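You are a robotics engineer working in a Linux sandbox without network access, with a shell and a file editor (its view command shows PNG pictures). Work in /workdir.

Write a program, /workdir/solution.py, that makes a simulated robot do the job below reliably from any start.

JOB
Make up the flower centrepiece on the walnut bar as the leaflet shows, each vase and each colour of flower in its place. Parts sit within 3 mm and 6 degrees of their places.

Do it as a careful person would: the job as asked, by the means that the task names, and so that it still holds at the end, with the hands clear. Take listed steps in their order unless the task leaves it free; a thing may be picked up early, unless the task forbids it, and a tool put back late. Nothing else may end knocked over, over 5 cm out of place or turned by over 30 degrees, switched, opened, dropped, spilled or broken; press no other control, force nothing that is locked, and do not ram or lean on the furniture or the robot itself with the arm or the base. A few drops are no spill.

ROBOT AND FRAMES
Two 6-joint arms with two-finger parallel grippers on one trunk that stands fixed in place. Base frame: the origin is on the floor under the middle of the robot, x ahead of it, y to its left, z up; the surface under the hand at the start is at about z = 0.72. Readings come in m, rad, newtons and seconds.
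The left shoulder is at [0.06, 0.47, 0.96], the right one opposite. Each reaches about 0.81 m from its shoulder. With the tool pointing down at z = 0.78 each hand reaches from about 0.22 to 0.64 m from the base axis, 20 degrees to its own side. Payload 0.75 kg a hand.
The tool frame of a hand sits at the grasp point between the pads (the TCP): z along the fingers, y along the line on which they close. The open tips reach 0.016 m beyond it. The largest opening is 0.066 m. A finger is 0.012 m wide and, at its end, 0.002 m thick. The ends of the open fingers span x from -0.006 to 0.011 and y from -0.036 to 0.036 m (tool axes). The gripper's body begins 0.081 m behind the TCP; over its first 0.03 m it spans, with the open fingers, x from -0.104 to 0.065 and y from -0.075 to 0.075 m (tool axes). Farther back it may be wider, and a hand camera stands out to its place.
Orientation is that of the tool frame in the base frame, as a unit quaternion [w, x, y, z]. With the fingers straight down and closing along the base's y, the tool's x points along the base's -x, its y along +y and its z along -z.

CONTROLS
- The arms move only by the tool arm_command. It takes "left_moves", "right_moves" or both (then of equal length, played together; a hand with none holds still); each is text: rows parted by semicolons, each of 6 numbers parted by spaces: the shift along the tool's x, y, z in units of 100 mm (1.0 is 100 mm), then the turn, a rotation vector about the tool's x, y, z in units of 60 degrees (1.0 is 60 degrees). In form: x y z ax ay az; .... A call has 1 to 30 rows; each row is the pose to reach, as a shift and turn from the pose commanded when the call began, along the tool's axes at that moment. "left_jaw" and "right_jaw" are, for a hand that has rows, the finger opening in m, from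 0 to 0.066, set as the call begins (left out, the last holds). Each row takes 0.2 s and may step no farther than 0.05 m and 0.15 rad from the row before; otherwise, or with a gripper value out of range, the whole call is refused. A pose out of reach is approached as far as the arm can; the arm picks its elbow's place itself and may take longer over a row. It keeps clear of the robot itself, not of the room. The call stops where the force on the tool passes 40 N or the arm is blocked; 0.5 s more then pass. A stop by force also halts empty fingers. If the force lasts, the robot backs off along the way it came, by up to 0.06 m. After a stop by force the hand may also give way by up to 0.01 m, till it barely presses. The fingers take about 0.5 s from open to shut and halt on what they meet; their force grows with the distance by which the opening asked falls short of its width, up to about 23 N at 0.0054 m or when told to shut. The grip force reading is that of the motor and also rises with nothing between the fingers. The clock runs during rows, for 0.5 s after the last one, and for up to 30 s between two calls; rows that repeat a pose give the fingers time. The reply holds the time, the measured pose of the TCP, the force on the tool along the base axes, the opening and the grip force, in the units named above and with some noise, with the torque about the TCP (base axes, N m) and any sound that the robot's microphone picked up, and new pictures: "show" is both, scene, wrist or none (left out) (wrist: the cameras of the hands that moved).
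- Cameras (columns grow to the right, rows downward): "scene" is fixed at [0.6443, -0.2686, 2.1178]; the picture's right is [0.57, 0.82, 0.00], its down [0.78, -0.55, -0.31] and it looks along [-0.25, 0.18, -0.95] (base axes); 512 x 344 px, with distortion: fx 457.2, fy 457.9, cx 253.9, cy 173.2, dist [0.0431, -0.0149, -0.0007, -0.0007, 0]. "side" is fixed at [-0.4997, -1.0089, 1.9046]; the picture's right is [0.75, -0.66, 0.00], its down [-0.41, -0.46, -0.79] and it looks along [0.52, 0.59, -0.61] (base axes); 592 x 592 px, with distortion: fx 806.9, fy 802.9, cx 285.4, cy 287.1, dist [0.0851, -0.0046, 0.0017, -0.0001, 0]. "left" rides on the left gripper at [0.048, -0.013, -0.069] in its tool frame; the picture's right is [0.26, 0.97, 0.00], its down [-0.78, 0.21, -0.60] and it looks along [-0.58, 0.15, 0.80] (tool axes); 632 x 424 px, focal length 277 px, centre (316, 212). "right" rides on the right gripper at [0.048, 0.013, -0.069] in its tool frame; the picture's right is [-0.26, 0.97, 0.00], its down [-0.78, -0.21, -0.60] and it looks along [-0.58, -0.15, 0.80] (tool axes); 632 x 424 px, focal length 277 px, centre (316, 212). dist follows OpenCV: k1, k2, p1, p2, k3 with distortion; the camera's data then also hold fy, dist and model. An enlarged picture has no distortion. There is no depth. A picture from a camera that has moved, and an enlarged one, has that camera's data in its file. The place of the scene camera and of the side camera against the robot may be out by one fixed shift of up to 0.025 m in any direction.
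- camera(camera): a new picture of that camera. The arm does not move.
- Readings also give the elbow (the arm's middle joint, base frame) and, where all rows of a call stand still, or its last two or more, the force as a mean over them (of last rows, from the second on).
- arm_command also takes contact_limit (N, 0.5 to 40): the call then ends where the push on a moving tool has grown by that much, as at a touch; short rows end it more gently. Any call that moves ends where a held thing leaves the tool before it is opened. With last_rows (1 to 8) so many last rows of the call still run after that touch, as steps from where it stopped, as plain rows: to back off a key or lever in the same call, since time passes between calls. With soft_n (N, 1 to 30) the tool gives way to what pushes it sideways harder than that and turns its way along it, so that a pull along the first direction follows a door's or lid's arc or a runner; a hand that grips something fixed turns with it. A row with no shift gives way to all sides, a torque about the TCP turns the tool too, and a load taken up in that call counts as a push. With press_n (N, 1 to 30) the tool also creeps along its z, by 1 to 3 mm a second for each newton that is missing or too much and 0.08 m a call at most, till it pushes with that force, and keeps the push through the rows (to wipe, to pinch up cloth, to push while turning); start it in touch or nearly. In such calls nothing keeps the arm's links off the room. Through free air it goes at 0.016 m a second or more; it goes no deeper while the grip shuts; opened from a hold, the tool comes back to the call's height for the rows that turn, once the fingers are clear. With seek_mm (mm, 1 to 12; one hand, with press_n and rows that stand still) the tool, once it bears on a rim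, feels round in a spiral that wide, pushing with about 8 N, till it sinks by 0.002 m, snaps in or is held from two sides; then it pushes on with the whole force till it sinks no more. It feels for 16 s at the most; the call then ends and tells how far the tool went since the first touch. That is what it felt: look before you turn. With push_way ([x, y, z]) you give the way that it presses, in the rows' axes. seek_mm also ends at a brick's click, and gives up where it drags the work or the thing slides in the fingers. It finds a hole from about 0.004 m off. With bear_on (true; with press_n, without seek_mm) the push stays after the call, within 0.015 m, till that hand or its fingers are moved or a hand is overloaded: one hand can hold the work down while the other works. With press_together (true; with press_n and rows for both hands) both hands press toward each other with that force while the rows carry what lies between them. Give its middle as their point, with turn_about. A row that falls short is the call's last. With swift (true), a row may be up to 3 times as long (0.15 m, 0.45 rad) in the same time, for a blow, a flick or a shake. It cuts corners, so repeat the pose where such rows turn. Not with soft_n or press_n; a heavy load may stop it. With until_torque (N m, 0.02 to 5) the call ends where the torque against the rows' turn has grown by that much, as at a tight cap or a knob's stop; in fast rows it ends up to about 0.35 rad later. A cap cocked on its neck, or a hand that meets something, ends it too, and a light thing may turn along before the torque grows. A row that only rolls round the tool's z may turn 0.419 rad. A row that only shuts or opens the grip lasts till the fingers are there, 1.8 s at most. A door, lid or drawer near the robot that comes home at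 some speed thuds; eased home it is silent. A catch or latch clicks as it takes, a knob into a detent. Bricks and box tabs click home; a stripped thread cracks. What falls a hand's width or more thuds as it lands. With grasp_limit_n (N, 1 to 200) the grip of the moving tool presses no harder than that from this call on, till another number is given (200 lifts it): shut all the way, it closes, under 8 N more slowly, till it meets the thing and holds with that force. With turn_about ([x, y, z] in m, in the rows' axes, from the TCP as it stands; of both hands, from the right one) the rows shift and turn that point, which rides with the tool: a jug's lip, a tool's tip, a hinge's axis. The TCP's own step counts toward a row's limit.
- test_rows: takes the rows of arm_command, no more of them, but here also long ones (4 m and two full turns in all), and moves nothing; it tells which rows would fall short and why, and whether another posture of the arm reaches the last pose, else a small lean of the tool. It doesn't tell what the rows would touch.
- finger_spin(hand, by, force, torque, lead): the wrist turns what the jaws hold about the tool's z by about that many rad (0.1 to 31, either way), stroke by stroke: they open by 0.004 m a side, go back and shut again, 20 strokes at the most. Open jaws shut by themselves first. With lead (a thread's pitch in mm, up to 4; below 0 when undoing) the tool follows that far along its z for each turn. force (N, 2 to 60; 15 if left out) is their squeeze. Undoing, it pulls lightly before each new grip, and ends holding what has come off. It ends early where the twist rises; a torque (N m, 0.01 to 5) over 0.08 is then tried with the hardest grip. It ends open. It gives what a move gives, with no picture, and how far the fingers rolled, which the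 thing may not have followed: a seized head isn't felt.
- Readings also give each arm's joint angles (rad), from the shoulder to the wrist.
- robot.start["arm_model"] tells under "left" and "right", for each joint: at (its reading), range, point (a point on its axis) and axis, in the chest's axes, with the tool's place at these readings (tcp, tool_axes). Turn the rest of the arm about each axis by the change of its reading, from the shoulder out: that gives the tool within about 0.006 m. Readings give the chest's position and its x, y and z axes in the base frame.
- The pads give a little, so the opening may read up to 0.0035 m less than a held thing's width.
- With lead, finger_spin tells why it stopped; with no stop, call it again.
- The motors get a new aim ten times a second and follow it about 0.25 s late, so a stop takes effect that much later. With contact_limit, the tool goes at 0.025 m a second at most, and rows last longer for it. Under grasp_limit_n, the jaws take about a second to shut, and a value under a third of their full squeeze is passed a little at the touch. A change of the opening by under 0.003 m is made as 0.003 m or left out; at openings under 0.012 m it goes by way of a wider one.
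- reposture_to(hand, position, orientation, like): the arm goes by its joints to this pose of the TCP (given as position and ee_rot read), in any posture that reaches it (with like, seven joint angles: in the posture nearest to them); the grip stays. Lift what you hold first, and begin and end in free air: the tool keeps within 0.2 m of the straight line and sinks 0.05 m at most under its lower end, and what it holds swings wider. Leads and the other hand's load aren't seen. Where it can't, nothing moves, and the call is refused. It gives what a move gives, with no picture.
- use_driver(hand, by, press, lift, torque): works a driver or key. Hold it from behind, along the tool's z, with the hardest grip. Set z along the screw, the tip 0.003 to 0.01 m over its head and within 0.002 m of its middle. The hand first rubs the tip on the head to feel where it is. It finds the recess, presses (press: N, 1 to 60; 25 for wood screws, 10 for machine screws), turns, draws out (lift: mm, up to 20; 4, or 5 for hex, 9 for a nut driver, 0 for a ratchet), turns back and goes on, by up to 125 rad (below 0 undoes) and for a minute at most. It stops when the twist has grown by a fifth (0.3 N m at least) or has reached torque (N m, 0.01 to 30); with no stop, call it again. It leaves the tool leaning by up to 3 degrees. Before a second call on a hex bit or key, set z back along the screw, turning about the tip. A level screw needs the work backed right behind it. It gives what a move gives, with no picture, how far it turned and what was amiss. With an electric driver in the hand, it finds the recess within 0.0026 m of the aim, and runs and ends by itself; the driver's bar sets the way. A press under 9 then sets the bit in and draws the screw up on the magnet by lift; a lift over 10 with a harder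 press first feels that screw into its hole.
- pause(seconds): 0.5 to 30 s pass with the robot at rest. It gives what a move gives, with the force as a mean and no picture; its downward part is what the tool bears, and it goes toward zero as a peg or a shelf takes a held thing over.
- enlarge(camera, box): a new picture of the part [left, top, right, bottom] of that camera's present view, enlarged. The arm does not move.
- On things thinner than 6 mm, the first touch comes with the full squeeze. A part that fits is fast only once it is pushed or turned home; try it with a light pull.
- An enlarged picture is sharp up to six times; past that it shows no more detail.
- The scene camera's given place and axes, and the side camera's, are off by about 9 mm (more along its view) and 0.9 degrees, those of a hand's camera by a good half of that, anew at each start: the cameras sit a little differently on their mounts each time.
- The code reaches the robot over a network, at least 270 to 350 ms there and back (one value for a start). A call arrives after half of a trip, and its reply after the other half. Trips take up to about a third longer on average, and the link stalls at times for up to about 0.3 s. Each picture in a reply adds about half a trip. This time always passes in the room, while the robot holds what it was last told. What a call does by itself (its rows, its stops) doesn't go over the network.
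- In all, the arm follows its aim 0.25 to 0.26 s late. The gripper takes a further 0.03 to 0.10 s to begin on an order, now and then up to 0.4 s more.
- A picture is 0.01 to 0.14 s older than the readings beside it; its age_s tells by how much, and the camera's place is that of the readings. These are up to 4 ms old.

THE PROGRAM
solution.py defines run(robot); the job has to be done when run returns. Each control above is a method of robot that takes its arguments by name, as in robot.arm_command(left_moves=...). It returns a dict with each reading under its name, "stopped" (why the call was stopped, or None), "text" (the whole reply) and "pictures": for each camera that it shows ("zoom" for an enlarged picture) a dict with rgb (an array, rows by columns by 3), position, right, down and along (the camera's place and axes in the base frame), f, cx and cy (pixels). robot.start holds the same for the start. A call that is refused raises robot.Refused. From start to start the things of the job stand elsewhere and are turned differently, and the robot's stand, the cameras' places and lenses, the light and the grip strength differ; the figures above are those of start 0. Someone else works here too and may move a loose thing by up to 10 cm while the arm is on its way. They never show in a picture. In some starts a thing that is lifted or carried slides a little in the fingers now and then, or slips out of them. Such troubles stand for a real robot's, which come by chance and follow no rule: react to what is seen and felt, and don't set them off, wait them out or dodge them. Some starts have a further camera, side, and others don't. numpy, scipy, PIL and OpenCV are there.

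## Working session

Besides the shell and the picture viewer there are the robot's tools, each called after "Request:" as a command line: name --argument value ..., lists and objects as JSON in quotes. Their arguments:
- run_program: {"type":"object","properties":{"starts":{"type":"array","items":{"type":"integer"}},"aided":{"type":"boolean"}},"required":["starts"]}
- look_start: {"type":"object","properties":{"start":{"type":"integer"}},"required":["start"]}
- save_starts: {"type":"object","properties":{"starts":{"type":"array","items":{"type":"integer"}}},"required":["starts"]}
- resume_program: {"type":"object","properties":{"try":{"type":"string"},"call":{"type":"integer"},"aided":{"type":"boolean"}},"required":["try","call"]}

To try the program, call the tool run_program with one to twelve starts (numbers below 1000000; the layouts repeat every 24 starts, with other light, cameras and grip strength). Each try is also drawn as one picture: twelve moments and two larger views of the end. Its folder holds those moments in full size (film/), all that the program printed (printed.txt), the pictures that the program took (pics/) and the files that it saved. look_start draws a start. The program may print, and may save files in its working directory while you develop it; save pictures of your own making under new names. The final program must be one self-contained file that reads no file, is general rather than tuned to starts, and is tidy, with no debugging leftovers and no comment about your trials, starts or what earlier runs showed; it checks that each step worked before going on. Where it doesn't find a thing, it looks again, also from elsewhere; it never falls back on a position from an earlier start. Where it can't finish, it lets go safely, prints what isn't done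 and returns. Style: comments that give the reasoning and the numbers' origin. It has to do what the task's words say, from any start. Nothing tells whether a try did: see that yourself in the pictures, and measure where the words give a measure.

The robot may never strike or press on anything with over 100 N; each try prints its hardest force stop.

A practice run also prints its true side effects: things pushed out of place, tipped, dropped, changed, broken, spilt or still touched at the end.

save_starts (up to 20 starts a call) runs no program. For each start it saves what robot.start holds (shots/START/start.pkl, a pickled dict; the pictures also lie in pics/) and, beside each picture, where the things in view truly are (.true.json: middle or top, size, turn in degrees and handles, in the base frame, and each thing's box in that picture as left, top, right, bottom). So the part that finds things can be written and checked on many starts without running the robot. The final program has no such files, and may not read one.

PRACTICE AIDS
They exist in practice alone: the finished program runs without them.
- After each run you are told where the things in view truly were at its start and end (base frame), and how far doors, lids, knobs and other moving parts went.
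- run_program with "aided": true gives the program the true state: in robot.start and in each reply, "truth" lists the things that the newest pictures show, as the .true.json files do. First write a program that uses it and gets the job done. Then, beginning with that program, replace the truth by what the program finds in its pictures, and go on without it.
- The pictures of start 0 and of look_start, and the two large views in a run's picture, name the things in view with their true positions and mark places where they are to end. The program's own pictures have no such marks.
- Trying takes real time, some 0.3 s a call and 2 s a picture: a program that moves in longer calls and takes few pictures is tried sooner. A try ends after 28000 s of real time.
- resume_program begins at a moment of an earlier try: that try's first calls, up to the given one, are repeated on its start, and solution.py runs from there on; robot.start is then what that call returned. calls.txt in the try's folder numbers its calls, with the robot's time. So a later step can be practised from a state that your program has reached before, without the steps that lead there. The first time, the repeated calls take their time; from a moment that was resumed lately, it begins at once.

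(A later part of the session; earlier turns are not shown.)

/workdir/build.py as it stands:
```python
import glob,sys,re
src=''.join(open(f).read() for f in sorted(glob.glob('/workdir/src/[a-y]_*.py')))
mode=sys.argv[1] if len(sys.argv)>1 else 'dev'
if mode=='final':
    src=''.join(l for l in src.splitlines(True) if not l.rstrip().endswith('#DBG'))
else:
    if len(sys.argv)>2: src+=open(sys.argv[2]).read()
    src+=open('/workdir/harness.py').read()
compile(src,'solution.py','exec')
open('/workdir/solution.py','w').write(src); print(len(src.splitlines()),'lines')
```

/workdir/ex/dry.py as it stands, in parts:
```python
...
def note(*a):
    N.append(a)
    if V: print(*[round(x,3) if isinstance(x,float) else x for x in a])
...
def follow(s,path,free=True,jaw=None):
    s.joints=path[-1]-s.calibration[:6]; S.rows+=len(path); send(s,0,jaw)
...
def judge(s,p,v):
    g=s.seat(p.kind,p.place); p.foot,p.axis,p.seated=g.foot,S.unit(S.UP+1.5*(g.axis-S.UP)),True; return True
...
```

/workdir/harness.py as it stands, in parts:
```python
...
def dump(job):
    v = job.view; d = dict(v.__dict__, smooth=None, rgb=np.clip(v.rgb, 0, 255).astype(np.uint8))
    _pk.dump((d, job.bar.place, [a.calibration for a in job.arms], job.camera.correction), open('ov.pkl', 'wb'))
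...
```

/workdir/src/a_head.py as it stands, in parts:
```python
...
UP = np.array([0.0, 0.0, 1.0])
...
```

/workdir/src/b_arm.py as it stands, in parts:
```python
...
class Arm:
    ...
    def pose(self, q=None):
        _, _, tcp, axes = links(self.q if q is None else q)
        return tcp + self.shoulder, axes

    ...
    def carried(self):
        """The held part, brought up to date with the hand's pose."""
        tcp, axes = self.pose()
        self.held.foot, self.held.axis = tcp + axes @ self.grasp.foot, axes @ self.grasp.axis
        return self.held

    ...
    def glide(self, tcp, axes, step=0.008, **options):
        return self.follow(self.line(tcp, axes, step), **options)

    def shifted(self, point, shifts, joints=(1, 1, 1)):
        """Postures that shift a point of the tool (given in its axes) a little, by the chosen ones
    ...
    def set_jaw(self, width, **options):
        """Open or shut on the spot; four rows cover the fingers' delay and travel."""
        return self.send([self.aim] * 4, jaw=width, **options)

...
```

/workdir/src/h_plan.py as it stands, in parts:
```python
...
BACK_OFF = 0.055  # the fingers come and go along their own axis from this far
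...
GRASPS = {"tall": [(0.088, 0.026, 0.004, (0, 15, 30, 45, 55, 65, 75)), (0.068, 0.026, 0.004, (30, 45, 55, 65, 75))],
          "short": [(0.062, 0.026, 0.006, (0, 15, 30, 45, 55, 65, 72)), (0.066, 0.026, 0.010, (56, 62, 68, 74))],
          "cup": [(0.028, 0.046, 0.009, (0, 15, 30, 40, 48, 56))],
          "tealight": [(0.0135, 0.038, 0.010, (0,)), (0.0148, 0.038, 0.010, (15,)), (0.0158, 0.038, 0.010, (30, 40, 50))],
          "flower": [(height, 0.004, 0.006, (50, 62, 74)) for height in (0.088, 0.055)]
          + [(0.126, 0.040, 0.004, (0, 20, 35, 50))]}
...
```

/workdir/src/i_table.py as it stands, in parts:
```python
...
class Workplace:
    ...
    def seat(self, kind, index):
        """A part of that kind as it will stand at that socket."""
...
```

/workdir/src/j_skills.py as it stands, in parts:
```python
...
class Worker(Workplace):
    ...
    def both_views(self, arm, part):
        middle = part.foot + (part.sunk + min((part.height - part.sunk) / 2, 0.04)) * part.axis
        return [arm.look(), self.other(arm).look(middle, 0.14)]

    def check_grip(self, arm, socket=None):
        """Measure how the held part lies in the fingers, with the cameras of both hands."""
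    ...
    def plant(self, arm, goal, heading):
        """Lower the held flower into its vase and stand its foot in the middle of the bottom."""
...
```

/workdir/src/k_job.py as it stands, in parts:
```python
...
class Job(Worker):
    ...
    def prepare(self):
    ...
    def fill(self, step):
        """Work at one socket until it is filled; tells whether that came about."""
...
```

```bash
cd /workdir && for s in 20 3; do grep -E "take flower|insert flower|lowered|seen|home|down|END flower|shut" runs/020_start$s/notes.txt | awk '/take flower/{f=1} /END tea|take cup/{f=0} f' | cut -c1-130 | sed 's/  */ /g' | head -62; done
```

```text
[191 429s] take flower ('right', 0.126, 50) -80.0000 1.0217
[196 443s] shut [ 1.1 -0.2 0.2] 0.0391
[205 468s] insert flower 1 right 0 [ 1.01 0.71 0.99 -0.47 0.67 0.63]
[212 479s] lowered [-0.1 0.9 7.1] [-0. 2.9]
[215 482s] seen [0.6 0.8 6.7] [-0.1 2.9]
[224 492s] home [-0.1 0.2 4.2] [-0. 2.6]
[225 494s] down [-2.8 1.7 0.4] [0.2 2.4]
[230 501s] END flower 1 [ 0.8 -4.9 0.8] [-1.8 8.4] 0.8958
[240 530s] take flower ('left', 0.126, 20) -40.0000 1.0993
[249 547s] shut [ 1. 1.1 -1. ] 0.0403
[256 565s] insert flower 1 left 0 [-0.76 0.49 1.15 -0. 1.15 0.01]
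[262 576s] lowered [-2.5 -0.4 4.8] [0.4 2.7]
[265 579s] seen [-2.8 -0.5 4.6] [0.5 2.7]
[271 586s] home [0.3 0. 4.8] [-0. 3.]
[272 588s] down [3.5 0.8 0.1] [-0.2 3.1]
[277 595s] END flower 1 [1.7 4.7 0.4] [-7. -4.4] 0.8667
[286 620s] take flower ('left', 0.126, 35) -8.0000 1.0597
[291 632s] shut [-1.2 -0.5 1.3] 0.0391
[298 651s] insert flower 1 left 0 [-0.77 0.35 1.46 0.06 0.71 -0.11]
[304 662s] lowered [-0.8 -1. 4.6] [0.1 2.9]
[307 664s] seen [-1.5 -0.6 4.9] [0. 2.9]
[311 669s] home [-0.5 -0.1 4.3] [0.5 2.5]
[312 671s] down [0.7 0.5 0.3] [0.6 2.6]
[317 678s] END flower 1 [0.4 0.8 0.5] [0.8 2.8] 0.8968
[327 705s] take flower ('right', 0.055, 50) -92.0000 0.7835
[332 719s] shut [ 0.3 -0.5 1.1] 0.0027
[350 760s] shut [-0.7 -0.6 0.6] 0.0399
[358 778s] insert flower 0 left 0 [-0.42 0.41 1.59 -1.01 0.96 1.64]
[364 789s] lowered [0.5 1.5 7.3] [0. 2.4]
[367 792s] seen [0.2 2.3 7.2] [0. 2.4]
[374 800s] home [ 0.3 -0.5 4.5] [-0.1 2.8]
[375 802s] down [ 2.9 -0.9 0.1] [-0.2 3.5]
[380 810s] END flower 0 [ 1.6 -0.4 0.6] [0.4 3.7] 0.9211
[392 837s] take flower ('right', 0.126, 20) -76.0000 1.0251
[398 852s] shut [0.4 0.1 0.5] 0.0384
[406 873s] insert flower 4 right 0 [ 0.77 0.52 1.2 -0. 1.06 -0.01]
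[413 885s] lowered [-0.2 -1. 5.9] [-0. 2.7]
[416 888s] seen [-0.2 -1. 5.9] [0.1 2.6]
[423 896s] home [0.4 0.2 2.7] [-0.2 3.5]
[424 898s] down [-0.6 1.1 0.9] [-0.2 3.6]
[429 905s] END flower 4 [ 0.6 -4.8 0.6] [-0.4 8.6] 0.9122
[443 934s] take flower ('right', 0.126, 35) 40.0000 1.0988
[451 950s] shut [-0.9 -0.7 1. ] 0.0376
[458 969s] insert flower 4 right 0 [ 0.84 0.4 1.49 -0.32 0.69 0.54]
[467 983s] lowered [ 1.3 -0.8 3.7] [-0.2 3. ]
[470 985s] seen [ 3. -0.2 3.6] [-0.3 3.1]
[476 993s] home [-0.3 -0.5 4.3] [-0.1 2.8]
[477 994s] down [-3.3 -0.4 0.7] [0. 3.]
[482 1001s] END flower 4 [ 4.2 -2.2 0.7] [-6.7 5.1] 0.9375
[491 1026s] take flower ('right', 0.126, 50) 20.0000 1.0609
[497 1038s] shut [ 0.9 0.8 -0.1] 0.0388
[504 1057s] insert flower 4 right 0 [ 0.95 0.4 1.62 -0.99 0.67 1.4 ]
[510 1068s] lowered [-1.3 0.7 6.5] [0.2 2.6]
[513 1070s] seen [0.5 0.8 6.3] [0.2 2.7]
[519 1078s] home [ 0.4 -0.2 2.6] [0.1 3. ]
[520 1079s] down [-1. 1.2 0.9] [-0. 2.8]
[525 1086s] END flower 4 [ 0.5 -5. 0.5] [-0.3 8.6] 0.9825
[535 1114s] take flower ('left', 0.126, 50) -32.0000 0.9963
[540 1128s] shut [-0.9 0.8 -0.5] 0.0395
[547 1146s] insert flower 4 left 0 [-1.05 0.73 1.05 0.62 0.66 -0.84]
[558 1162s] lowered [-1. -0.6 4.8] [-0.1 2.9]
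[561 1165s] seen [-2.5 -0.2 4.3] [-0. 3.]
[213 496s] take flower ('right', 0.126, 50) -76.0000 1.0241
[218 511s] shut [ 1.3 -0.6 1.2] 0.0380
[226 533s] insert flower 1 right 0 [ 0.94 0.74 0.93 -0.47 0.7 0.61]
[231 543s] lowered [ 0.6 -3.9 2.3] [-0.3 3.3]
[234 546s] seen [ 0.5 -3.4 2.4] [-0.3 3.1]
[245 559s] home [-0.6 0. 3.5] [0.4 3.6]
[246 561s] down [0.5 0.3 0.1] [0.1 3.7]
[251 568s] END flower 1 [ 1.5 -4.4 0.7] [-0.1 8.3] 0.9470
[260 594s] take flower ('left', 0.126, 35) -40.0000 1.0997
[271 613s] shut [-0.7 0.7 -0.6] 0.0403
[278 631s] insert flower 1 left 0 [-0.75 0.51 1.18 0.02 0.83 -0.07]
[283 641s] lowered [-0.1 -0.2 5.6] [-0. 2.9]
[286 644s] seen [-0.4 0.1 5.5] [-0. 2.8]
[286 644s] home [-0.4 0.1 5.5] [-0. 2.8]
[287 646s] down [-1.3 2.2 0.7] [0.4 2.7]
[292 654s] END flower 1 [-3.3 -2.7 0.7] [4.6 6.3] 0.9453
[301 680s] take flower ('left', 0.126, 50) -20.0000 1.0694
[309 697s] shut [0.8 0.5 0.1] 0.0395
[316 718s] insert flower 1 left 0 [-0.6 0.47 1.4 -0.78 0.65 1.07]
[321 728s] lowered [-1.1 0.3 3.5] [0.2 2.8]
[324 731s] seen [-1.2 0.8 3.3] [0.3 2.8]
[326 734s] home [0.2 0.4 5.6] [0.2 3.1]
[327 736s] down [ 2.2 -1. -0. ] [0.2 3.8]
[332 742s] END flower 1 [ 1.2 -2.3 0.7] [-0.2 6.1] 0.9211
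[341 769s] take flower ('left', 0.126, 35) -40.0000 1.0996
[347 782s] shut [-1.8 -0.1 -0.1] 0.0393
[354 800s] insert flower 1 left 0 [-0.75 0.52 1.19 0.03 0.82 -0.08]
[359 810s] lowered [1.3 1.4 9.7] [-0.4 2.5]
[362 812s] seen [1. 1.4 9.6] [-0.3 2.5]
[363 814s] home [-0.3 -0.3 3.9] [0.1 3. ]
[364 816s] down [0.1 0.1 0.6] [0.3 3.2]
[369 823s] END flower 1 [1. 4.8 0.7] [-5.7 -6.7] 0.8768
[378 849s] take flower ('left', 0.126, 50) -4.0000 1.0400
[384 861s] shut [-0.9 -0.2 0. ] 0.0387
[399 909s] insert flower 1 left 0 [-0.86 0.5 1.3 0.59 0.7 -0.84]
[408 923s] lowered [0.2 1.9 7.4] [0.1 2.4]
[411 926s] seen [-0.6 1.5 7. ] [0. 2.4]
[413 929s] home [-0.2 -0.7 3.6] [0.2 2.7]
[414 931s] down [-0. -0.2 0.2] [0.3 2.7]
[419 938s] END flower 1 [0.3 0.9 0.9] [0.2 2.8] 0.9308
[429 965s] take flower ('right', 0.055, 50) 92.0000 0.7573
[435 984s] shut [-0.7 -0.3 0.1] 0.0025
[457 1034s] shut [-1.8 0.4 -0.3] 0.0395
[466 1055s] insert flower 0 left 0 [-0.45 0.51 1.41 -0.95 0.92 1.5 ]
[472 1067s] lowered [1.5 0.5 6.7] [-0.4 2.8]
[475 1069s] seen [1.7 1. 6.9] [-0.6 2.7]
[483 1079s] home [-0.6 0.2 3.3] [0.5 2.4]
[484 1081s] down [ 0.9 1.5 -0.6] [0.6 2.6]
[489 1088s] END flower 0 [ 0.8 -0.9 0.3] [-1.8 4.3] 0.9375
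[499 1116s] take flower ('right', 0.126, 20) -4.0000 1.0709
[504 1131s] shut [-0.3 -0.3 0.2] 0.0385
[511 1150s] insert flower 4 right 0 [ 0.67 0.62 1.02 -0. 1.15 0.04]
[517 1161s] lowered [ 1.6 -1.4 5. ] [-0.4 3.1]
[520 1163s] seen [ 2.5 -2.2 2.9] [-0.5 3.5]
[524 1168s] home [-0.2 -0.1 4. ] [-0.1 3.2]
[525 1170s] down [-0.5 1.3 1.6] [-0.2 3.2]
[530 1178s] END flower 4 [-0.3 -4.8 0.5] [-0.7 8.2] 0.8630
[538 1203s] take flower ('right', 0.126, 35) 36.0000 1.0995
[545 1218s] shut [ 1.5 -0.4 0.3] 0.0385
[552 1236s] insert flower 4 right 0 [ 0.68 0.45 1.41 -0.04 0.68 0.08]
[563 1253s] lowered [-1.2 -0.9 6.5] [0.3 2.9]
[566 1255s] seen [-0.2 -0.2 6.9] [0.4 2.6]
```

```bash
cd /workdir && cat > ex/t10.py <<'E'


def run(robot):
    global FLOWER_LEAN
    job = Job(robot)
    job.prepare()
    dump(job)
    job.fill(("tall", None, 1))
    GRASPS["flower"] = GRASPS["flower"][2:]
    job.survey = lambda: None
    rng = np.random.default_rng(int(robot.start["left_position"][0] * 1e4))
    V = {}
    def set_down(arm, level):
        drop = arm.carried().foot[2] - level + V["press"]
        arm.follow(arm.shifted(arm.grasp.foot, np.linspace(0.2, 1, 5)[:, None] * -drop * UP, (0, 1, 1)), free=False)
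    job.set_down = set_down
    def state(part):
        off = (part.foot - job.seat("flower", 1).foot + 0.0005 * job.bar.axes[:, 1]) @ job.bar.axes
        return "%s %s" % ((1000 * off).round(1), np.degrees(part.axis @ job.bar.axes)[:2].round(1))
    def put_in(arm, goal, leaving):
        part = arm.held
        job.plant(arm, goal, leaving.heading)
        job.check_grip(arm, 1)
        out = [state(part)]
        if V["soft"] == 1:
            arm.set_jaw(arm.width + 0.0005)
        if V["soft"] == 2:
            arm.set_jaw(0, grasp_limit_n=1.5)
        arm.held = None
        arm.set_jaw(V["open"])
        part.place, part.sunk = goal.place, goal.sunk
        job.judge(part, job.both_views(arm, goal))
        out.append(state(part))
        tcp, axes = arm.pose()
        arm.glide(tcp - BACK_OFF * axes[:, 2], axes, **({"grasp_limit_n": 200} if V["soft"] == 2 else {}))
        job.judge(part, job.both_views(arm, goal))
        out.append(state(part))
        note("RES", V, FLOWER_LEAN, arm.grasp.name, (axes[:, 1] @ job.bar.axes).round(1), " | ".join(out))
        part.seated = True
    job.put_in = put_in
    for k in range(8):
        V.update(soft=int(rng.integers(3)), open=float(rng.choice([0.048, 0.06])), press=float(rng.choice([0.002, 0.005])))
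        FLOWER_LEAN = float(rng.choice([0.025, 0.045]))
        job.fill(("flower", "red", 1))
        for p in job.parts:
            if p.kind == "flower":
                p.seated = False
E
python3 build.py dev ex/t10.py
```

```text
1995 lines
```

Request:
run_program --starts '[3,20,12,5,9,16]'

```text
start 3: the program ran to its end; ended at 208 s after 92 calls; force stops 0; side effects: none; picture: runs/021_start3/film.png
truly, at the start (base frame, m): walnut bar middle [0.492, -0.057, 0.735], turned -87.0 degrees; short bud vase middle [0.498, 0.377, 0.757], turned -110.0 degrees; chrysanthemum middle [0.384, -0.323, 0.795], turned -91.0 degrees; tall bud vase middle [0.616, 0.325, 0.772], turned -107.0 degrees; chrysanthemum middle [0.44, -0.382, 0.795], turned -91.0 degrees; short bud vase middle [0.417, 0.343, 0.757], turned -100.0 degrees; chrysanthemum middle [0.327, -0.323, 0.795], turned -91.0 degrees; tall bud vase middle [0.467, 0.263, 0.772], turned -74.0 degrees; chrysanthemum middle [0.326, -0.381, 0.795], turned -91.0 degrees; short bud vase middle [0.547, 0.313, 0.757], turned -89.0 degrees; chrysanthemum middle [0.497, -0.383, 0.795], turned -91.0 degrees; tall bud vase middle [0.525, 0.219, 0.772], turned -83.0 degrees; chrysanthemum middle [0.498, -0.325, 0.795], turned -91.0 degrees; short bud vase middle [0.398, 0.236, 0.757], turned -83.0 degrees; chrysanthemum middle [0.383, -0.381, 0.795], turned -91.0 degrees; candle cup middle [0.383, 0.07, 0.737], turned -83.0 degrees
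truly, at the end (base frame, m): walnut bar middle [0.492, -0.057, 0.735], turned -87.0 degrees; short bud vase middle [0.498, 0.377, 0.757], turned -110.0 degrees; chrysanthemum middle [0.384, -0.323, 0.795], turned -91.0 degrees; tall bud vase middle [0.616, 0.325, 0.772], turned -107.0 degrees; chrysanthemum middle [0.44, -0.382, 0.795], turned -91.0 degrees; short bud vase middle [0.417, 0.343, 0.757], turned -100.0 degrees; chrysanthemum middle [0.327, -0.323, 0.795], turned -91.0 degrees; tall bud vase middle [0.515, 0.049, 0.784], turned -48.0 degrees; chrysanthemum middle [0.326, -0.381, 0.795], turned -91.0 degrees; short bud vase middle [0.547, 0.313, 0.757], turned -89.0 degrees; chrysanthemum middle [0.497, -0.383, 0.795], turned -91.0 degrees; tall bud vase middle [0.525, 0.219, 0.772], turned -83.0 degrees; chrysanthemum middle [0.498, -0.325, 0.795], turned -91.0 degrees; short bud vase middle [0.398, 0.236, 0.757], turned -83.0 degrees; chrysanthemum middle [0.383, -0.381, 0.795], turned -91.0 degrees; candle cup middle [0.383, 0.07, 0.737], turned -83.0 degrees
CRASH  ~~~~^^^^^^^^^^^^^^^^^^^^^^^^^^^^^^^^^^^^^^
  File "solution.py", line 1993, in snap
    b = _io.BytesIO(); _Out(b).dump(a); _pk.dump((_S['n'], tag, b.getvalue()), _S['snaps']); _S['snaps'].flush()
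                       ~~~~~~~~~~~~^^^
AttributeError: Can't get local object 'run.<locals>.<lambda>'

start 20: the program ran to its end; ended at 213 s after 94 calls; force stops 0; side effects: none; picture: runs/021_start20/film.png
truly, at the start (base frame, m): walnut bar middle [0.438, -0.023, 0.735], turned -93.0 degrees; short bud vase middle [0.371, 0.274, 0.757], turned -67.0 degrees; chrysanthemum middle [0.352, -0.319, 0.795], turned -94.0 degrees; tall bud vase middle [0.597, 0.356, 0.772], turned -63.0 degrees; chrysanthemum middle [0.405, -0.381, 0.795], turned -94.0 degrees; short bud vase middle [0.469, 0.408, 0.757], turned -73.0 degrees; chrysanthemum middle [0.295, -0.316, 0.795], turned -94.0 degrees; tall bud vase middle [0.568, 0.307, 0.772], turned -78.0 degrees; chrysanthemum middle [0.292, -0.374, 0.795], turned -94.0 degrees; short bud vase middle [0.512, 0.287, 0.757], turned -97.0 degrees; chrysanthemum middle [0.462, -0.385, 0.795], turned -94.0 degrees; tall bud vase middle [0.539, 0.205, 0.772], turned -110.0 degrees; chrysanthemum middle [0.466, -0.327, 0.795], turned -94.0 degrees; short bud vase middle [0.464, 0.216, 0.757], turned -115.0 degrees; chrysanthemum middle [0.349, -0.377, 0.795], turned -94.0 degrees; candle cup middle [0.316, -0.001, 0.737], turned -98.0 degrees
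truly, at the end (base frame, m): walnut bar middle [0.438, -0.023, 0.735], turned -93.0 degrees; short bud vase middle [0.371, 0.274, 0.757], turned -67.0 degrees; chrysanthemum middle [0.352, -0.319, 0.795], turned -94.0 degrees; tall bud vase middle [0.597, 0.356, 0.772], turned -63.0 degrees; chrysanthemum middle [0.405, -0.381, 0.795], turned -94.0 degrees; short bud vase middle [0.469, 0.408, 0.757], turned -73.0 degrees; chrysanthemum middle [0.295, -0.316, 0.795], turned -94.0 degrees; tall bud vase middle [0.47, 0.079, 0.784], turned -149.0 degrees; chrysanthemum middle [0.292, -0.374, 0.795], turned -94.0 degrees; short bud vase middle [0.512, 0.287, 0.757], turned -97.0 degrees; chrysanthemum middle [0.462, -0.385, 0.795], turned -94.0 degrees; tall bud vase middle [0.539, 0.205, 0.772], turned -110.0 degrees; chrysanthemum middle [0.466, -0.327, 0.795], turned -94.0 degrees; short bud vase middle [0.464, 0.216, 0.757], turned -115.0 degrees; chrysanthemum middle [0.349, -0.377, 0.795], turned -94.0 degrees; candle cup middle [0.316, -0.001, 0.737], turned -98.0 degrees
CRASH  ~~~~^^^^^^^^^^^^^^^^^^^^^^^^^^^^^^^^^^^^^^
  File "solution.py", line 1993, in snap
    b = _io.BytesIO(); _Out(b).dump(a); _pk.dump((_S['n'], tag, b.getvalue()), _S['snaps']); _S['snaps'].flush()
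                       ~~~~~~~~~~~~^^^
AttributeError: Can't get local object 'run.<locals>.<lambda>'

start 12: the program ran to its end; ended at 202 s after 94 calls; force stops 0; side effects: none; picture: runs/021_start12/film.png
truly, at the start (base frame, m): walnut bar middle [0.502, -0.041, 0.735], turned -98.0 degrees; short bud vase middle [0.448, 0.365, 0.757], turned -94.0 degrees; chrysanthemum middle [0.32, -0.316, 0.795], turned -82.0 degrees; tall bud vase middle [0.402, 0.277, 0.772], turned -72.0 degrees; chrysanthemum middle [0.385, -0.366, 0.795], turned -82.0 degrees; short bud vase middle [0.336, 0.366, 0.757], turned -90.0 degrees; chrysanthemum middle [0.264, -0.324, 0.795], turned -82.0 degrees; tall bud vase middle [0.459, 0.267, 0.772], turned -73.0 degrees; chrysanthemum middle [0.272, -0.382, 0.795], turned -82.0 degrees; short bud vase middle [0.57, 0.239, 0.757], turned -108.0 degrees; chrysanthemum middle [0.441, -0.357, 0.795], turned -82.0 degrees; tall bud vase middle [0.513, 0.221, 0.772], turned -85.0 degrees; chrysanthemum middle [0.433, -0.3, 0.795], turned -82.0 degrees; short bud vase middle [0.414, 0.204, 0.757], turned -109.0 degrees; chrysanthemum middle [0.328, -0.374, 0.795], turned -82.0 degrees; candle cup middle [0.285, 0.032, 0.737], turned -119.0 degrees
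truly, at the end (base frame, m): walnut bar middle [0.502, -0.041, 0.735], turned -98.0 degrees; short bud vase middle [0.448, 0.365, 0.757], turned -94.0 degrees; chrysanthemum middle [0.32, -0.316, 0.795], turned -82.0 degrees; tall bud vase middle [0.402, 0.277, 0.772], turned -72.0 degrees; chrysanthemum middle [0.385, -0.366, 0.795], turned -82.0 degrees; short bud vase middle [0.336, 0.366, 0.757], turned -90.0 degrees; chrysanthemum middle [0.264, -0.324, 0.795], turned -82.0 degrees; tall bud vase middle [0.543, 0.059, 0.784], turned 48.0 degrees; chrysanthemum middle [0.272, -0.382, 0.795], turned -82.0 degrees; short bud vase middle [0.57, 0.239, 0.757], turned -108.0 degrees; chrysanthemum middle [0.441, -0.357, 0.795], turned -82.0 degrees; tall bud vase middle [0.513, 0.221, 0.772], turned -85.0 degrees; chrysanthemum middle [0.433, -0.3, 0.795], turned -82.0 degrees; short bud vase middle [0.414, 0.204, 0.757], turned -109.0 degrees; chrysanthemum middle [0.328, -0.374, 0.795], turned -82.0 degrees; candle cup middle [0.285, 0.032, 0.737], turned -119.0 degrees
CRASH  ~~~~^^^^^^^^^^^^^^^^^^^^^^^^^^^^^^^^^^^^^^
  File "solution.py", line 1993, in snap
    b = _io.BytesIO(); _Out(b).dump(a); _pk.dump((_S['n'], tag, b.getvalue()), _S['snaps']); _S['snaps'].flush()
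                       ~~~~~~~~~~~~^^^
AttributeError: Can't get local object 'run.<locals>.<lambda>'

start 5: the program ran to its end; ended at 205 s after 92 calls; force stops 0; side effects: none; picture: runs/021_start5/film.png
truly, at the start (base frame, m): walnut bar middle [0.469, -0.026, 0.735], turned -103.0 degrees; short bud vase middle [0.469, 0.321, 0.757], turned -84.0 degrees; chrysanthemum middle [0.38, -0.306, 0.795], turned -91.0 degrees; tall bud vase middle [0.519, 0.387, 0.772], turned -104.0 degrees; chrysanthemum middle [0.436, -0.365, 0.795], turned -91.0 degrees; short bud vase middle [0.326, 0.376, 0.757], turned -119.0 degrees; chrysanthemum middle [0.323, -0.304, 0.795], turned -91.0 degrees; tall bud vase middle [0.405, 0.281, 0.772], turned -82.0 degrees; chrysanthemum middle [0.322, -0.362, 0.795], turned -91.0 degrees; short bud vase middle [0.578, 0.3, 0.757], turned -115.0 degrees; chrysanthemum middle [0.493, -0.366, 0.795], turned -91.0 degrees; tall bud vase middle [0.573, 0.244, 0.772], turned -94.0 degrees; chrysanthemum middle [0.494, -0.308, 0.795], turned -91.0 degrees; short bud vase middle [0.525, 0.205, 0.757], turned -50.0 degrees; chrysanthemum middle [0.379, -0.364, 0.795], turned -91.0 degrees; candle cup middle [0.322, 0.029, 0.737], turned -66.0 degrees
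truly, at the end (base frame, m): walnut bar middle [0.469, -0.026, 0.735], turned -103.0 degrees; short bud vase middle [0.469, 0.321, 0.757], turned -84.0 degrees; chrysanthemum middle [0.38, -0.306, 0.795], turned -91.0 degrees; tall bud vase middle [0.519, 0.387, 0.772], turned -104.0 degrees; chrysanthemum middle [0.436, -0.365, 0.795], turned -91.0 degrees; short bud vase middle [0.326, 0.376, 0.757], turned -119.0 degrees; chrysanthemum middle [0.323, -0.304, 0.795], turned -91.0 degrees; tall bud vase middle [0.519, 0.07, 0.784], turned -132.0 degrees; chrysanthemum middle [0.322, -0.362, 0.795], turned -91.0 degrees; short bud vase middle [0.578, 0.3, 0.757], turned -115.0 degrees; chrysanthemum middle [0.493, -0.366, 0.795], turned -91.0 degrees; tall bud vase middle [0.573, 0.244, 0.772], turned -94.0 degrees; chrysanthemum middle [0.494, -0.308, 0.795], turned -91.0 degrees; short bud vase middle [0.525, 0.205, 0.757], turned -50.0 degrees; chrysanthemum middle [0.379, -0.364, 0.795], turned -91.0 degrees; candle cup middle [0.322, 0.029, 0.737], turned -66.0 degrees
CRASH  ~~~~^^^^^^^^^^^^^^^^^^^^^^^^^^^^^^^^^^^^^^
  File "solution.py", line 1993, in snap
    b = _io.BytesIO(); _Out(b).dump(a); _pk.dump((_S['n'], tag, b.getvalue()), _S['snaps']); _S['snaps'].flush()
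                       ~~~~~~~~~~~~^^^
AttributeError: Can't get local object 'run.<locals>.<lambda>'

start 9: the program ran to its end; ended at 205 s after 92 calls; force stops 0; side effects: none; picture: runs/021_start9/film.png
truly, at the start (base frame, m): walnut bar middle [0.55, 0.026, 0.735], turned -88.0 degrees; short bud vase middle [0.505, 0.413, 0.757], turned -77.0 degrees; chrysanthemum middle [0.536, -0.291, 0.795], turned -86.0 degrees; tall bud vase middle [0.556, 0.435, 0.772], turned -118.0 degrees; chrysanthemum middle [0.597, -0.345, 0.795], turned -86.0 degrees; short bud vase middle [0.413, 0.326, 0.757], turned -92.0 degrees; chrysanthemum middle [0.479, -0.295, 0.795], turned -86.0 degrees; tall bud vase middle [0.443, 0.24, 0.772], turned -67.0 degrees; chrysanthemum middle [0.483, -0.353, 0.795], turned -86.0 degrees; short bud vase middle [0.563, 0.316, 0.757], turned -97.0 degrees; chrysanthemum middle [0.654, -0.342, 0.795], turned -86.0 degrees; tall bud vase middle [0.612, 0.252, 0.772], turned -106.0 degrees; chrysanthemum middle [0.65, -0.284, 0.795], turned -86.0 degrees; short bud vase middle [0.548, 0.258, 0.757], turned -61.0 degrees; chrysanthemum middle [0.54, -0.349, 0.795], turned -86.0 degrees; candle cup middle [0.415, 0.075, 0.737], turned -92.0 degrees
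truly, at the end (base frame, m): walnut bar middle [0.55, 0.026, 0.735], turned -88.0 degrees; short bud vase middle [0.505, 0.413, 0.757], turned -77.0 degrees; chrysanthemum middle [0.536, -0.291, 0.795], turned -86.0 degrees; tall bud vase middle [0.574, 0.132, 0.784], turned -179.0 degrees; chrysanthemum middle [0.597, -0.345, 0.795], turned -86.0 degrees; short bud vase middle [0.413, 0.326, 0.757], turned -92.0 degrees; chrysanthemum middle [0.479, -0.295, 0.795], turned -86.0 degrees; tall bud vase middle [0.443, 0.24, 0.772], turned -67.0 degrees; chrysanthemum middle [0.483, -0.353, 0.795], turned -86.0 degrees; short bud vase middle [0.563, 0.316, 0.757], turned -97.0 degrees; chrysanthemum middle [0.654, -0.342, 0.795], turned -86.0 degrees; tall bud vase middle [0.612, 0.252, 0.772], turned -106.0 degrees; chrysanthemum middle [0.65, -0.284, 0.795], turned -86.0 degrees; short bud vase middle [0.548, 0.258, 0.757], turned -61.0 degrees; chrysanthemum middle [0.54, -0.349, 0.795], turned -86.0 degrees; candle cup middle [0.415, 0.075, 0.737], turned -92.0 degrees
CRASH  ~~~~^^^^^^^^^^^^^^^^^^^^^^^^^^^^^^^^^^^^^^
  File "solution.py", line 1993, in snap
    b = _io.BytesIO(); _Out(b).dump(a); _pk.dump((_S['n'], tag, b.getvalue()), _S['snaps']); _S['snaps'].flush()
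                       ~~~~~~~~~~~~^^^
AttributeError: Can't get local object 'run.<locals>.<lambda>'

start 16: the program ran to its end; ended at 217 s after 96 calls; force stops 0; side effects: none; picture: runs/021_start16/film.png
truly, at the start (base frame, m): walnut bar middle [0.481, -0.015, 0.735], turned -79.0 degrees; short bud vase middle [0.43, 0.34, 0.757], turned -77.0 degrees; chrysanthemum middle [0.377, -0.338, 0.795], turned -84.0 degrees; tall bud vase middle [0.603, 0.309, 0.772], turned -57.0 degrees; chrysanthemum middle [0.44, -0.39, 0.795], turned -84.0 degrees; short bud vase middle [0.361, 0.336, 0.757], turned -107.0 degrees; chrysanthemum middle [0.321, -0.344, 0.795], turned -84.0 degrees; tall bud vase middle [0.465, 0.266, 0.772], turned -76.0 degrees; chrysanthemum middle [0.327, -0.402, 0.795], turned -84.0 degrees; short bud vase middle [0.49, 0.328, 0.757], turned -70.0 degrees; chrysanthemum middle [0.497, -0.384, 0.795], turned -84.0 degrees; tall bud vase middle [0.418, 0.267, 0.772], turned -92.0 degrees; chrysanthemum middle [0.491, -0.326, 0.795], turned -84.0 degrees; short bud vase middle [0.393, 0.211, 0.757], turned -99.0 degrees; chrysanthemum middle [0.383, -0.396, 0.795], turned -84.0 degrees; candle cup middle [0.301, 0.051, 0.737], turned -75.0 degrees
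truly, at the end (base frame, m): walnut bar middle [0.481, -0.015, 0.735], turned -79.0 degrees; short bud vase middle [0.43, 0.34, 0.757], turned -77.0 degrees; chrysanthemum middle [0.377, -0.338, 0.795], turned -84.0 degrees; tall bud vase middle [0.603, 0.309, 0.772], turned -57.0 degrees; chrysanthemum middle [0.44, -0.39, 0.795], turned -84.0 degrees; short bud vase middle [0.361, 0.336, 0.757], turned -107.0 degrees; chrysanthemum middle [0.321, -0.344, 0.795], turned -84.0 degrees; tall bud vase middle [0.488, 0.093, 0.784], turned -111.0 degrees; chrysanthemum middle [0.327, -0.402, 0.795], turned -84.0 degrees; short bud vase middle [0.49, 0.328, 0.757], turned -70.0 degrees; chrysanthemum middle [0.497, -0.384, 0.795], turned -84.0 degrees; tall bud vase middle [0.418, 0.267, 0.772], turned -92.0 degrees; chrysanthemum middle [0.491, -0.326, 0.795], turned -84.0 degrees; short bud vase middle [0.393, 0.211, 0.757], turned -99.0 degrees; chrysanthemum middle [0.383, -0.396, 0.795], turned -84.0 degrees; candle cup middle [0.301, 0.051, 0.737], turned -75.0 degrees
CRASH  ~~~~^^^^^^^^^^^^^^^^^^^^^^^^^^^^^^^^^^^^^^
  File "solution.py", line 1993, in snap
    b = _io.BytesIO(); _Out(b).dump(a); _pk.dump((_S['n'], tag, b.getvalue()), _S['snaps']); _S['snaps'].flush()
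                       ~~~~~~~~~~~~^^^
AttributeError: Can't get local object 'run.<locals>.<lambda>'
```

```bash
cd /workdir && sed -i 's/job.survey = lambda: None/Job.survey = lambda s: None/; s/job.set_down = set_down/Job.set_down = staticmethod(set_down)/; s/job.put_in = put_in/Job.put_in = staticmethod(put_in)/' ex/t10.py && python3 build.py dev ex/t10.py && grep -n "Job\.\(survey\|set_down\|put_in\)" solution.py
```

```text
1995 lines
1904:    Job.survey = lambda s: None
1910:    Job.set_down = staticmethod(set_down)
1934:    Job.put_in = staticmethod(put_in)
```

Request:
run_program --starts '[3,20,12,5]'

```text
start 3: the program ran to its end; ended at 838 s after 433 calls; force stops 0; side effects: none; picture: runs/022_start3/film.png
truly, at the start (base frame, m): walnut bar middle [0.492, -0.057, 0.735], turned -87.0 degrees; short bud vase middle [0.498, 0.377, 0.757], turned -110.0 degrees; chrysanthemum middle [0.384, -0.323, 0.795], turned -91.0 degrees; tall bud vase middle [0.616, 0.325, 0.772], turned -107.0 degrees; chrysanthemum middle [0.44, -0.382, 0.795], turned -91.0 degrees; short bud vase middle [0.417, 0.343, 0.757], turned -100.0 degrees; chrysanthemum middle [0.327, -0.323, 0.795], turned -91.0 degrees; tall bud vase middle [0.467, 0.263, 0.772], turned -74.0 degrees; chrysanthemum middle [0.326, -0.381, 0.795], turned -91.0 degrees; short bud vase middle [0.547, 0.313, 0.757], turned -89.0 degrees; chrysanthemum middle [0.497, -0.383, 0.795], turned -91.0 degrees; tall bud vase middle [0.525, 0.219, 0.772], turned -83.0 degrees; chrysanthemum middle [0.498, -0.325, 0.795], turned -91.0 degrees; short bud vase middle [0.398, 0.236, 0.757], turned -83.0 degrees; chrysanthemum middle [0.383, -0.381, 0.795], turned -91.0 degrees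; candle cup middle [0.383, 0.07, 0.737], turned -83.0 degrees
truly, at the end (base frame, m): walnut bar middle [0.493, -0.057, 0.735], turned -87.0 degrees; short bud vase middle [0.498, 0.377, 0.757], turned -110.0 degrees; chrysanthemum middle [0.384, -0.323, 0.795], turned -91.0 degrees; tall bud vase middle [0.616, 0.325, 0.772], turned -107.0 degrees; chrysanthemum middle [0.44, -0.382, 0.795], turned -91.0 degrees; short bud vase middle [0.417, 0.343, 0.757], turned -100.0 degrees; chrysanthemum middle [0.327, -0.323, 0.795], turned -91.0 degrees; tall bud vase middle [0.467, 0.263, 0.772], turned -74.0 degrees; chrysanthemum middle [0.326, -0.381, 0.795], turned -91.0 degrees; short bud vase middle [0.547, 0.313, 0.757], turned -89.0 degrees; chrysanthemum middle [0.497, -0.383, 0.795], turned -91.0 degrees; tall bud vase middle [0.516, 0.048, 0.784], turned -167.0 degrees; chrysanthemum middle [0.513, 0.053, 0.841], turned 38.0 degrees; short bud vase middle [0.398, 0.236, 0.757], turned -83.0 degrees; chrysanthemum middle [0.383, -0.381, 0.795], turned -91.0 degrees; candle cup middle [0.383, 0.07, 0.737], turned -83.0 degrees

start 20: the program ran to its end; ended at 266 s after 110 calls; force stops 1, the hardest at 40 N; side effects: centre red3 is still touched; picture: runs/022_start20/film.png
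truly, at the start (base frame, m): walnut bar middle [0.438, -0.023, 0.735], turned -93.0 degrees; short bud vase middle [0.371, 0.274, 0.757], turned -67.0 degrees; chrysanthemum middle [0.352, -0.319, 0.795], turned -94.0 degrees; tall bud vase middle [0.597, 0.356, 0.772], turned -63.0 degrees; chrysanthemum middle [0.405, -0.381, 0.795], turned -94.0 degrees; short bud vase middle [0.469, 0.408, 0.757], turned -73.0 degrees; chrysanthemum middle [0.295, -0.316, 0.795], turned -94.0 degrees; tall bud vase middle [0.568, 0.307, 0.772], turned -78.0 degrees; chrysanthemum middle [0.292, -0.374, 0.795], turned -94.0 degrees; short bud vase middle [0.512, 0.287, 0.757], turned -97.0 degrees; chrysanthemum middle [0.462, -0.385, 0.795], turned -94.0 degrees; tall bud vase middle [0.539, 0.205, 0.772], turned -110.0 degrees; chrysanthemum middle [0.466, -0.327, 0.795], turned -94.0 degrees; short bud vase middle [0.464, 0.216, 0.757], turned -115.0 degrees; chrysanthemum middle [0.349, -0.377, 0.795], turned -94.0 degrees; candle cup middle [0.316, -0.001, 0.737], turned -98.0 degrees
truly, at the end (base frame, m): walnut bar middle [0.438, -0.023, 0.735], turned -93.0 degrees; short bud vase middle [0.371, 0.274, 0.757], turned -67.0 degrees; chrysanthemum middle [0.352, -0.319, 0.795], turned -94.0 degrees; tall bud vase middle [0.597, 0.356, 0.772], turned -63.0 degrees; chrysanthemum middle [0.405, -0.381, 0.795], turned -94.0 degrees; short bud vase middle [0.469, 0.408, 0.757], turned -73.0 degrees; chrysanthemum middle [0.295, -0.316, 0.795], turned -94.0 degrees; tall bud vase middle [0.568, 0.307, 0.772], turned -78.0 degrees; chrysanthemum middle [0.292, -0.374, 0.795], turned -94.0 degrees; short bud vase middle [0.512, 0.287, 0.757], turned -97.0 degrees;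 chrysanthemum middle [0.462, -0.385, 0.795], turned -94.0 degrees; tall bud vase middle [0.47, 0.079, 0.784], turned -124.0 degrees; chrysanthemum middle [0.462, 0.055, 1.162], turned 48.0 degrees; short bud vase middle [0.464, 0.216, 0.757], turned -115.0 degrees; chrysanthemum middle [0.348, -0.377, 0.795], turned -94.0 degrees; candle cup middle [0.316, -0.001, 0.737], turned -98.0 degrees

start 12: the program ran to its end; ended at 1783 s after 920 calls; force stops 1, the hardest at 40 N; side effects: centre red3 is still touched; picture: runs/022_start12/film.png
truly, at the start (base frame, m): walnut bar middle [0.502, -0.041, 0.735], turned -98.0 degrees; short bud vase middle [0.448, 0.365, 0.757], turned -94.0 degrees; chrysanthemum middle [0.32, -0.316, 0.795], turned -82.0 degrees; tall bud vase middle [0.402, 0.277, 0.772], turned -72.0 degrees; chrysanthemum middle [0.385, -0.366, 0.795], turned -82.0 degrees; short bud vase middle [0.336, 0.366, 0.757], turned -90.0 degrees; chrysanthemum middle [0.264, -0.324, 0.795], turned -82.0 degrees; tall bud vase middle [0.459, 0.267, 0.772], turned -73.0 degrees; chrysanthemum middle [0.272, -0.382, 0.795], turned -82.0 degrees; short bud vase middle [0.57, 0.239, 0.757], turned -108.0 degrees; chrysanthemum middle [0.441, -0.357, 0.795], turned -82.0 degrees; tall bud vase middle [0.513, 0.221, 0.772], turned -85.0 degrees; chrysanthemum middle [0.433, -0.3, 0.795], turned -82.0 degrees; short bud vase middle [0.414, 0.204, 0.757], turned -109.0 degrees; chrysanthemum middle [0.328, -0.374, 0.795], turned -82.0 degrees; candle cup middle [0.285, 0.032, 0.737], turned -119.0 degrees
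truly, at the end (base frame, m): walnut bar middle [0.502, -0.041, 0.735], turned -98.0 degrees; short bud vase middle [0.448, 0.365, 0.757], turned -94.0 degrees; chrysanthemum middle [0.32, -0.316, 0.795], turned -82.0 degrees; tall bud vase middle [0.402, 0.277, 0.772], turned -72.0 degrees; chrysanthemum middle [0.385, -0.366, 0.795], turned -82.0 degrees; short bud vase middle [0.336, 0.366, 0.757], turned -90.0 degrees; chrysanthemum middle [0.264, -0.324, 0.795], turned -82.0 degrees; tall bud vase middle [0.543, 0.058, 0.784], turned 47.0 degrees; chrysanthemum middle [0.272, -0.382, 0.795], turned -82.0 degrees; short bud vase middle [0.57, 0.239, 0.757], turned -108.0 degrees; chrysanthemum middle [0.441, -0.357, 0.795], turned -82.0 degrees; tall bud vase middle [0.513, 0.221, 0.772], turned -85.0 degrees; chrysanthemum middle [0.604, 0.031, 1.027], turned 26.0 degrees; short bud vase middle [0.414, 0.204, 0.757], turned -109.0 degrees; chrysanthemum middle [0.328, -0.374, 0.795], turned -82.0 degrees; candle cup middle [0.285, 0.032, 0.737], turned -119.0 degrees

start 5: the program ran to its end; ended at 351 s after 133 calls; force stops 1, the hardest at 40 N; side effects: centre red3 is still touched; picture: runs/022_start5/film.png
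truly, at the start (base frame, m): walnut bar middle [0.469, -0.026, 0.735], turned -103.0 degrees; short bud vase middle [0.469, 0.321, 0.757], turned -84.0 degrees; chrysanthemum middle [0.38, -0.306, 0.795], turned -91.0 degrees; tall bud vase middle [0.519, 0.387, 0.772], turned -104.0 degrees; chrysanthemum middle [0.436, -0.365, 0.795], turned -91.0 degrees; short bud vase middle [0.326, 0.376, 0.757], turned -119.0 degrees; chrysanthemum middle [0.323, -0.304, 0.795], turned -91.0 degrees; tall bud vase middle [0.405, 0.281, 0.772], turned -82.0 degrees; chrysanthemum middle [0.322, -0.362, 0.795], turned -91.0 degrees; short bud vase middle [0.578, 0.3, 0.757], turned -115.0 degrees; chrysanthemum middle [0.493, -0.366, 0.795], turned -91.0 degrees; tall bud vase middle [0.573, 0.244, 0.772], turned -94.0 degrees; chrysanthemum middle [0.494, -0.308, 0.795], turned -91.0 degrees; short bud vase middle [0.525, 0.205, 0.757], turned -50.0 degrees; chrysanthemum middle [0.379, -0.364, 0.795], turned -91.0 degrees; candle cup middle [0.322, 0.029, 0.737], turned -66.0 degrees
truly, at the end (base frame, m): walnut bar middle [0.469, -0.026, 0.735], turned -103.0 degrees; short bud vase middle [0.469, 0.321, 0.757], turned -84.0 degrees; chrysanthemum middle [0.38, -0.306, 0.795], turned -91.0 degrees; tall bud vase middle [0.519, 0.387, 0.772], turned -104.0 degrees; chrysanthemum middle [0.436, -0.365, 0.795], turned -91.0 degrees; short bud vase middle [0.326, 0.376, 0.757], turned -119.0 degrees; chrysanthemum middle [0.323, -0.304, 0.795], turned -91.0 degrees; tall bud vase middle [0.519, 0.07, 0.784], turned -132.0 degrees; chrysanthemum middle [0.322, -0.362, 0.795], turned -91.0 degrees; short bud vase middle [0.578, 0.3, 0.757], turned -115.0 degrees; chrysanthemum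 middle [0.493, -0.366, 0.795], turned -91.0 degrees; tall bud vase middle [0.573, 0.244, 0.772], turned -94.0 degrees; chrysanthemum middle [0.478, 0.035, 1.178], turned 15.0 degrees; short bud vase middle [0.525, 0.205, 0.757], turned -50.0 degrees; chrysanthemum middle [0.379, -0.364, 0.795], turned -91.0 degrees; candle cup middle [0.322, 0.029, 0.737], turned -66.0 degrees
```

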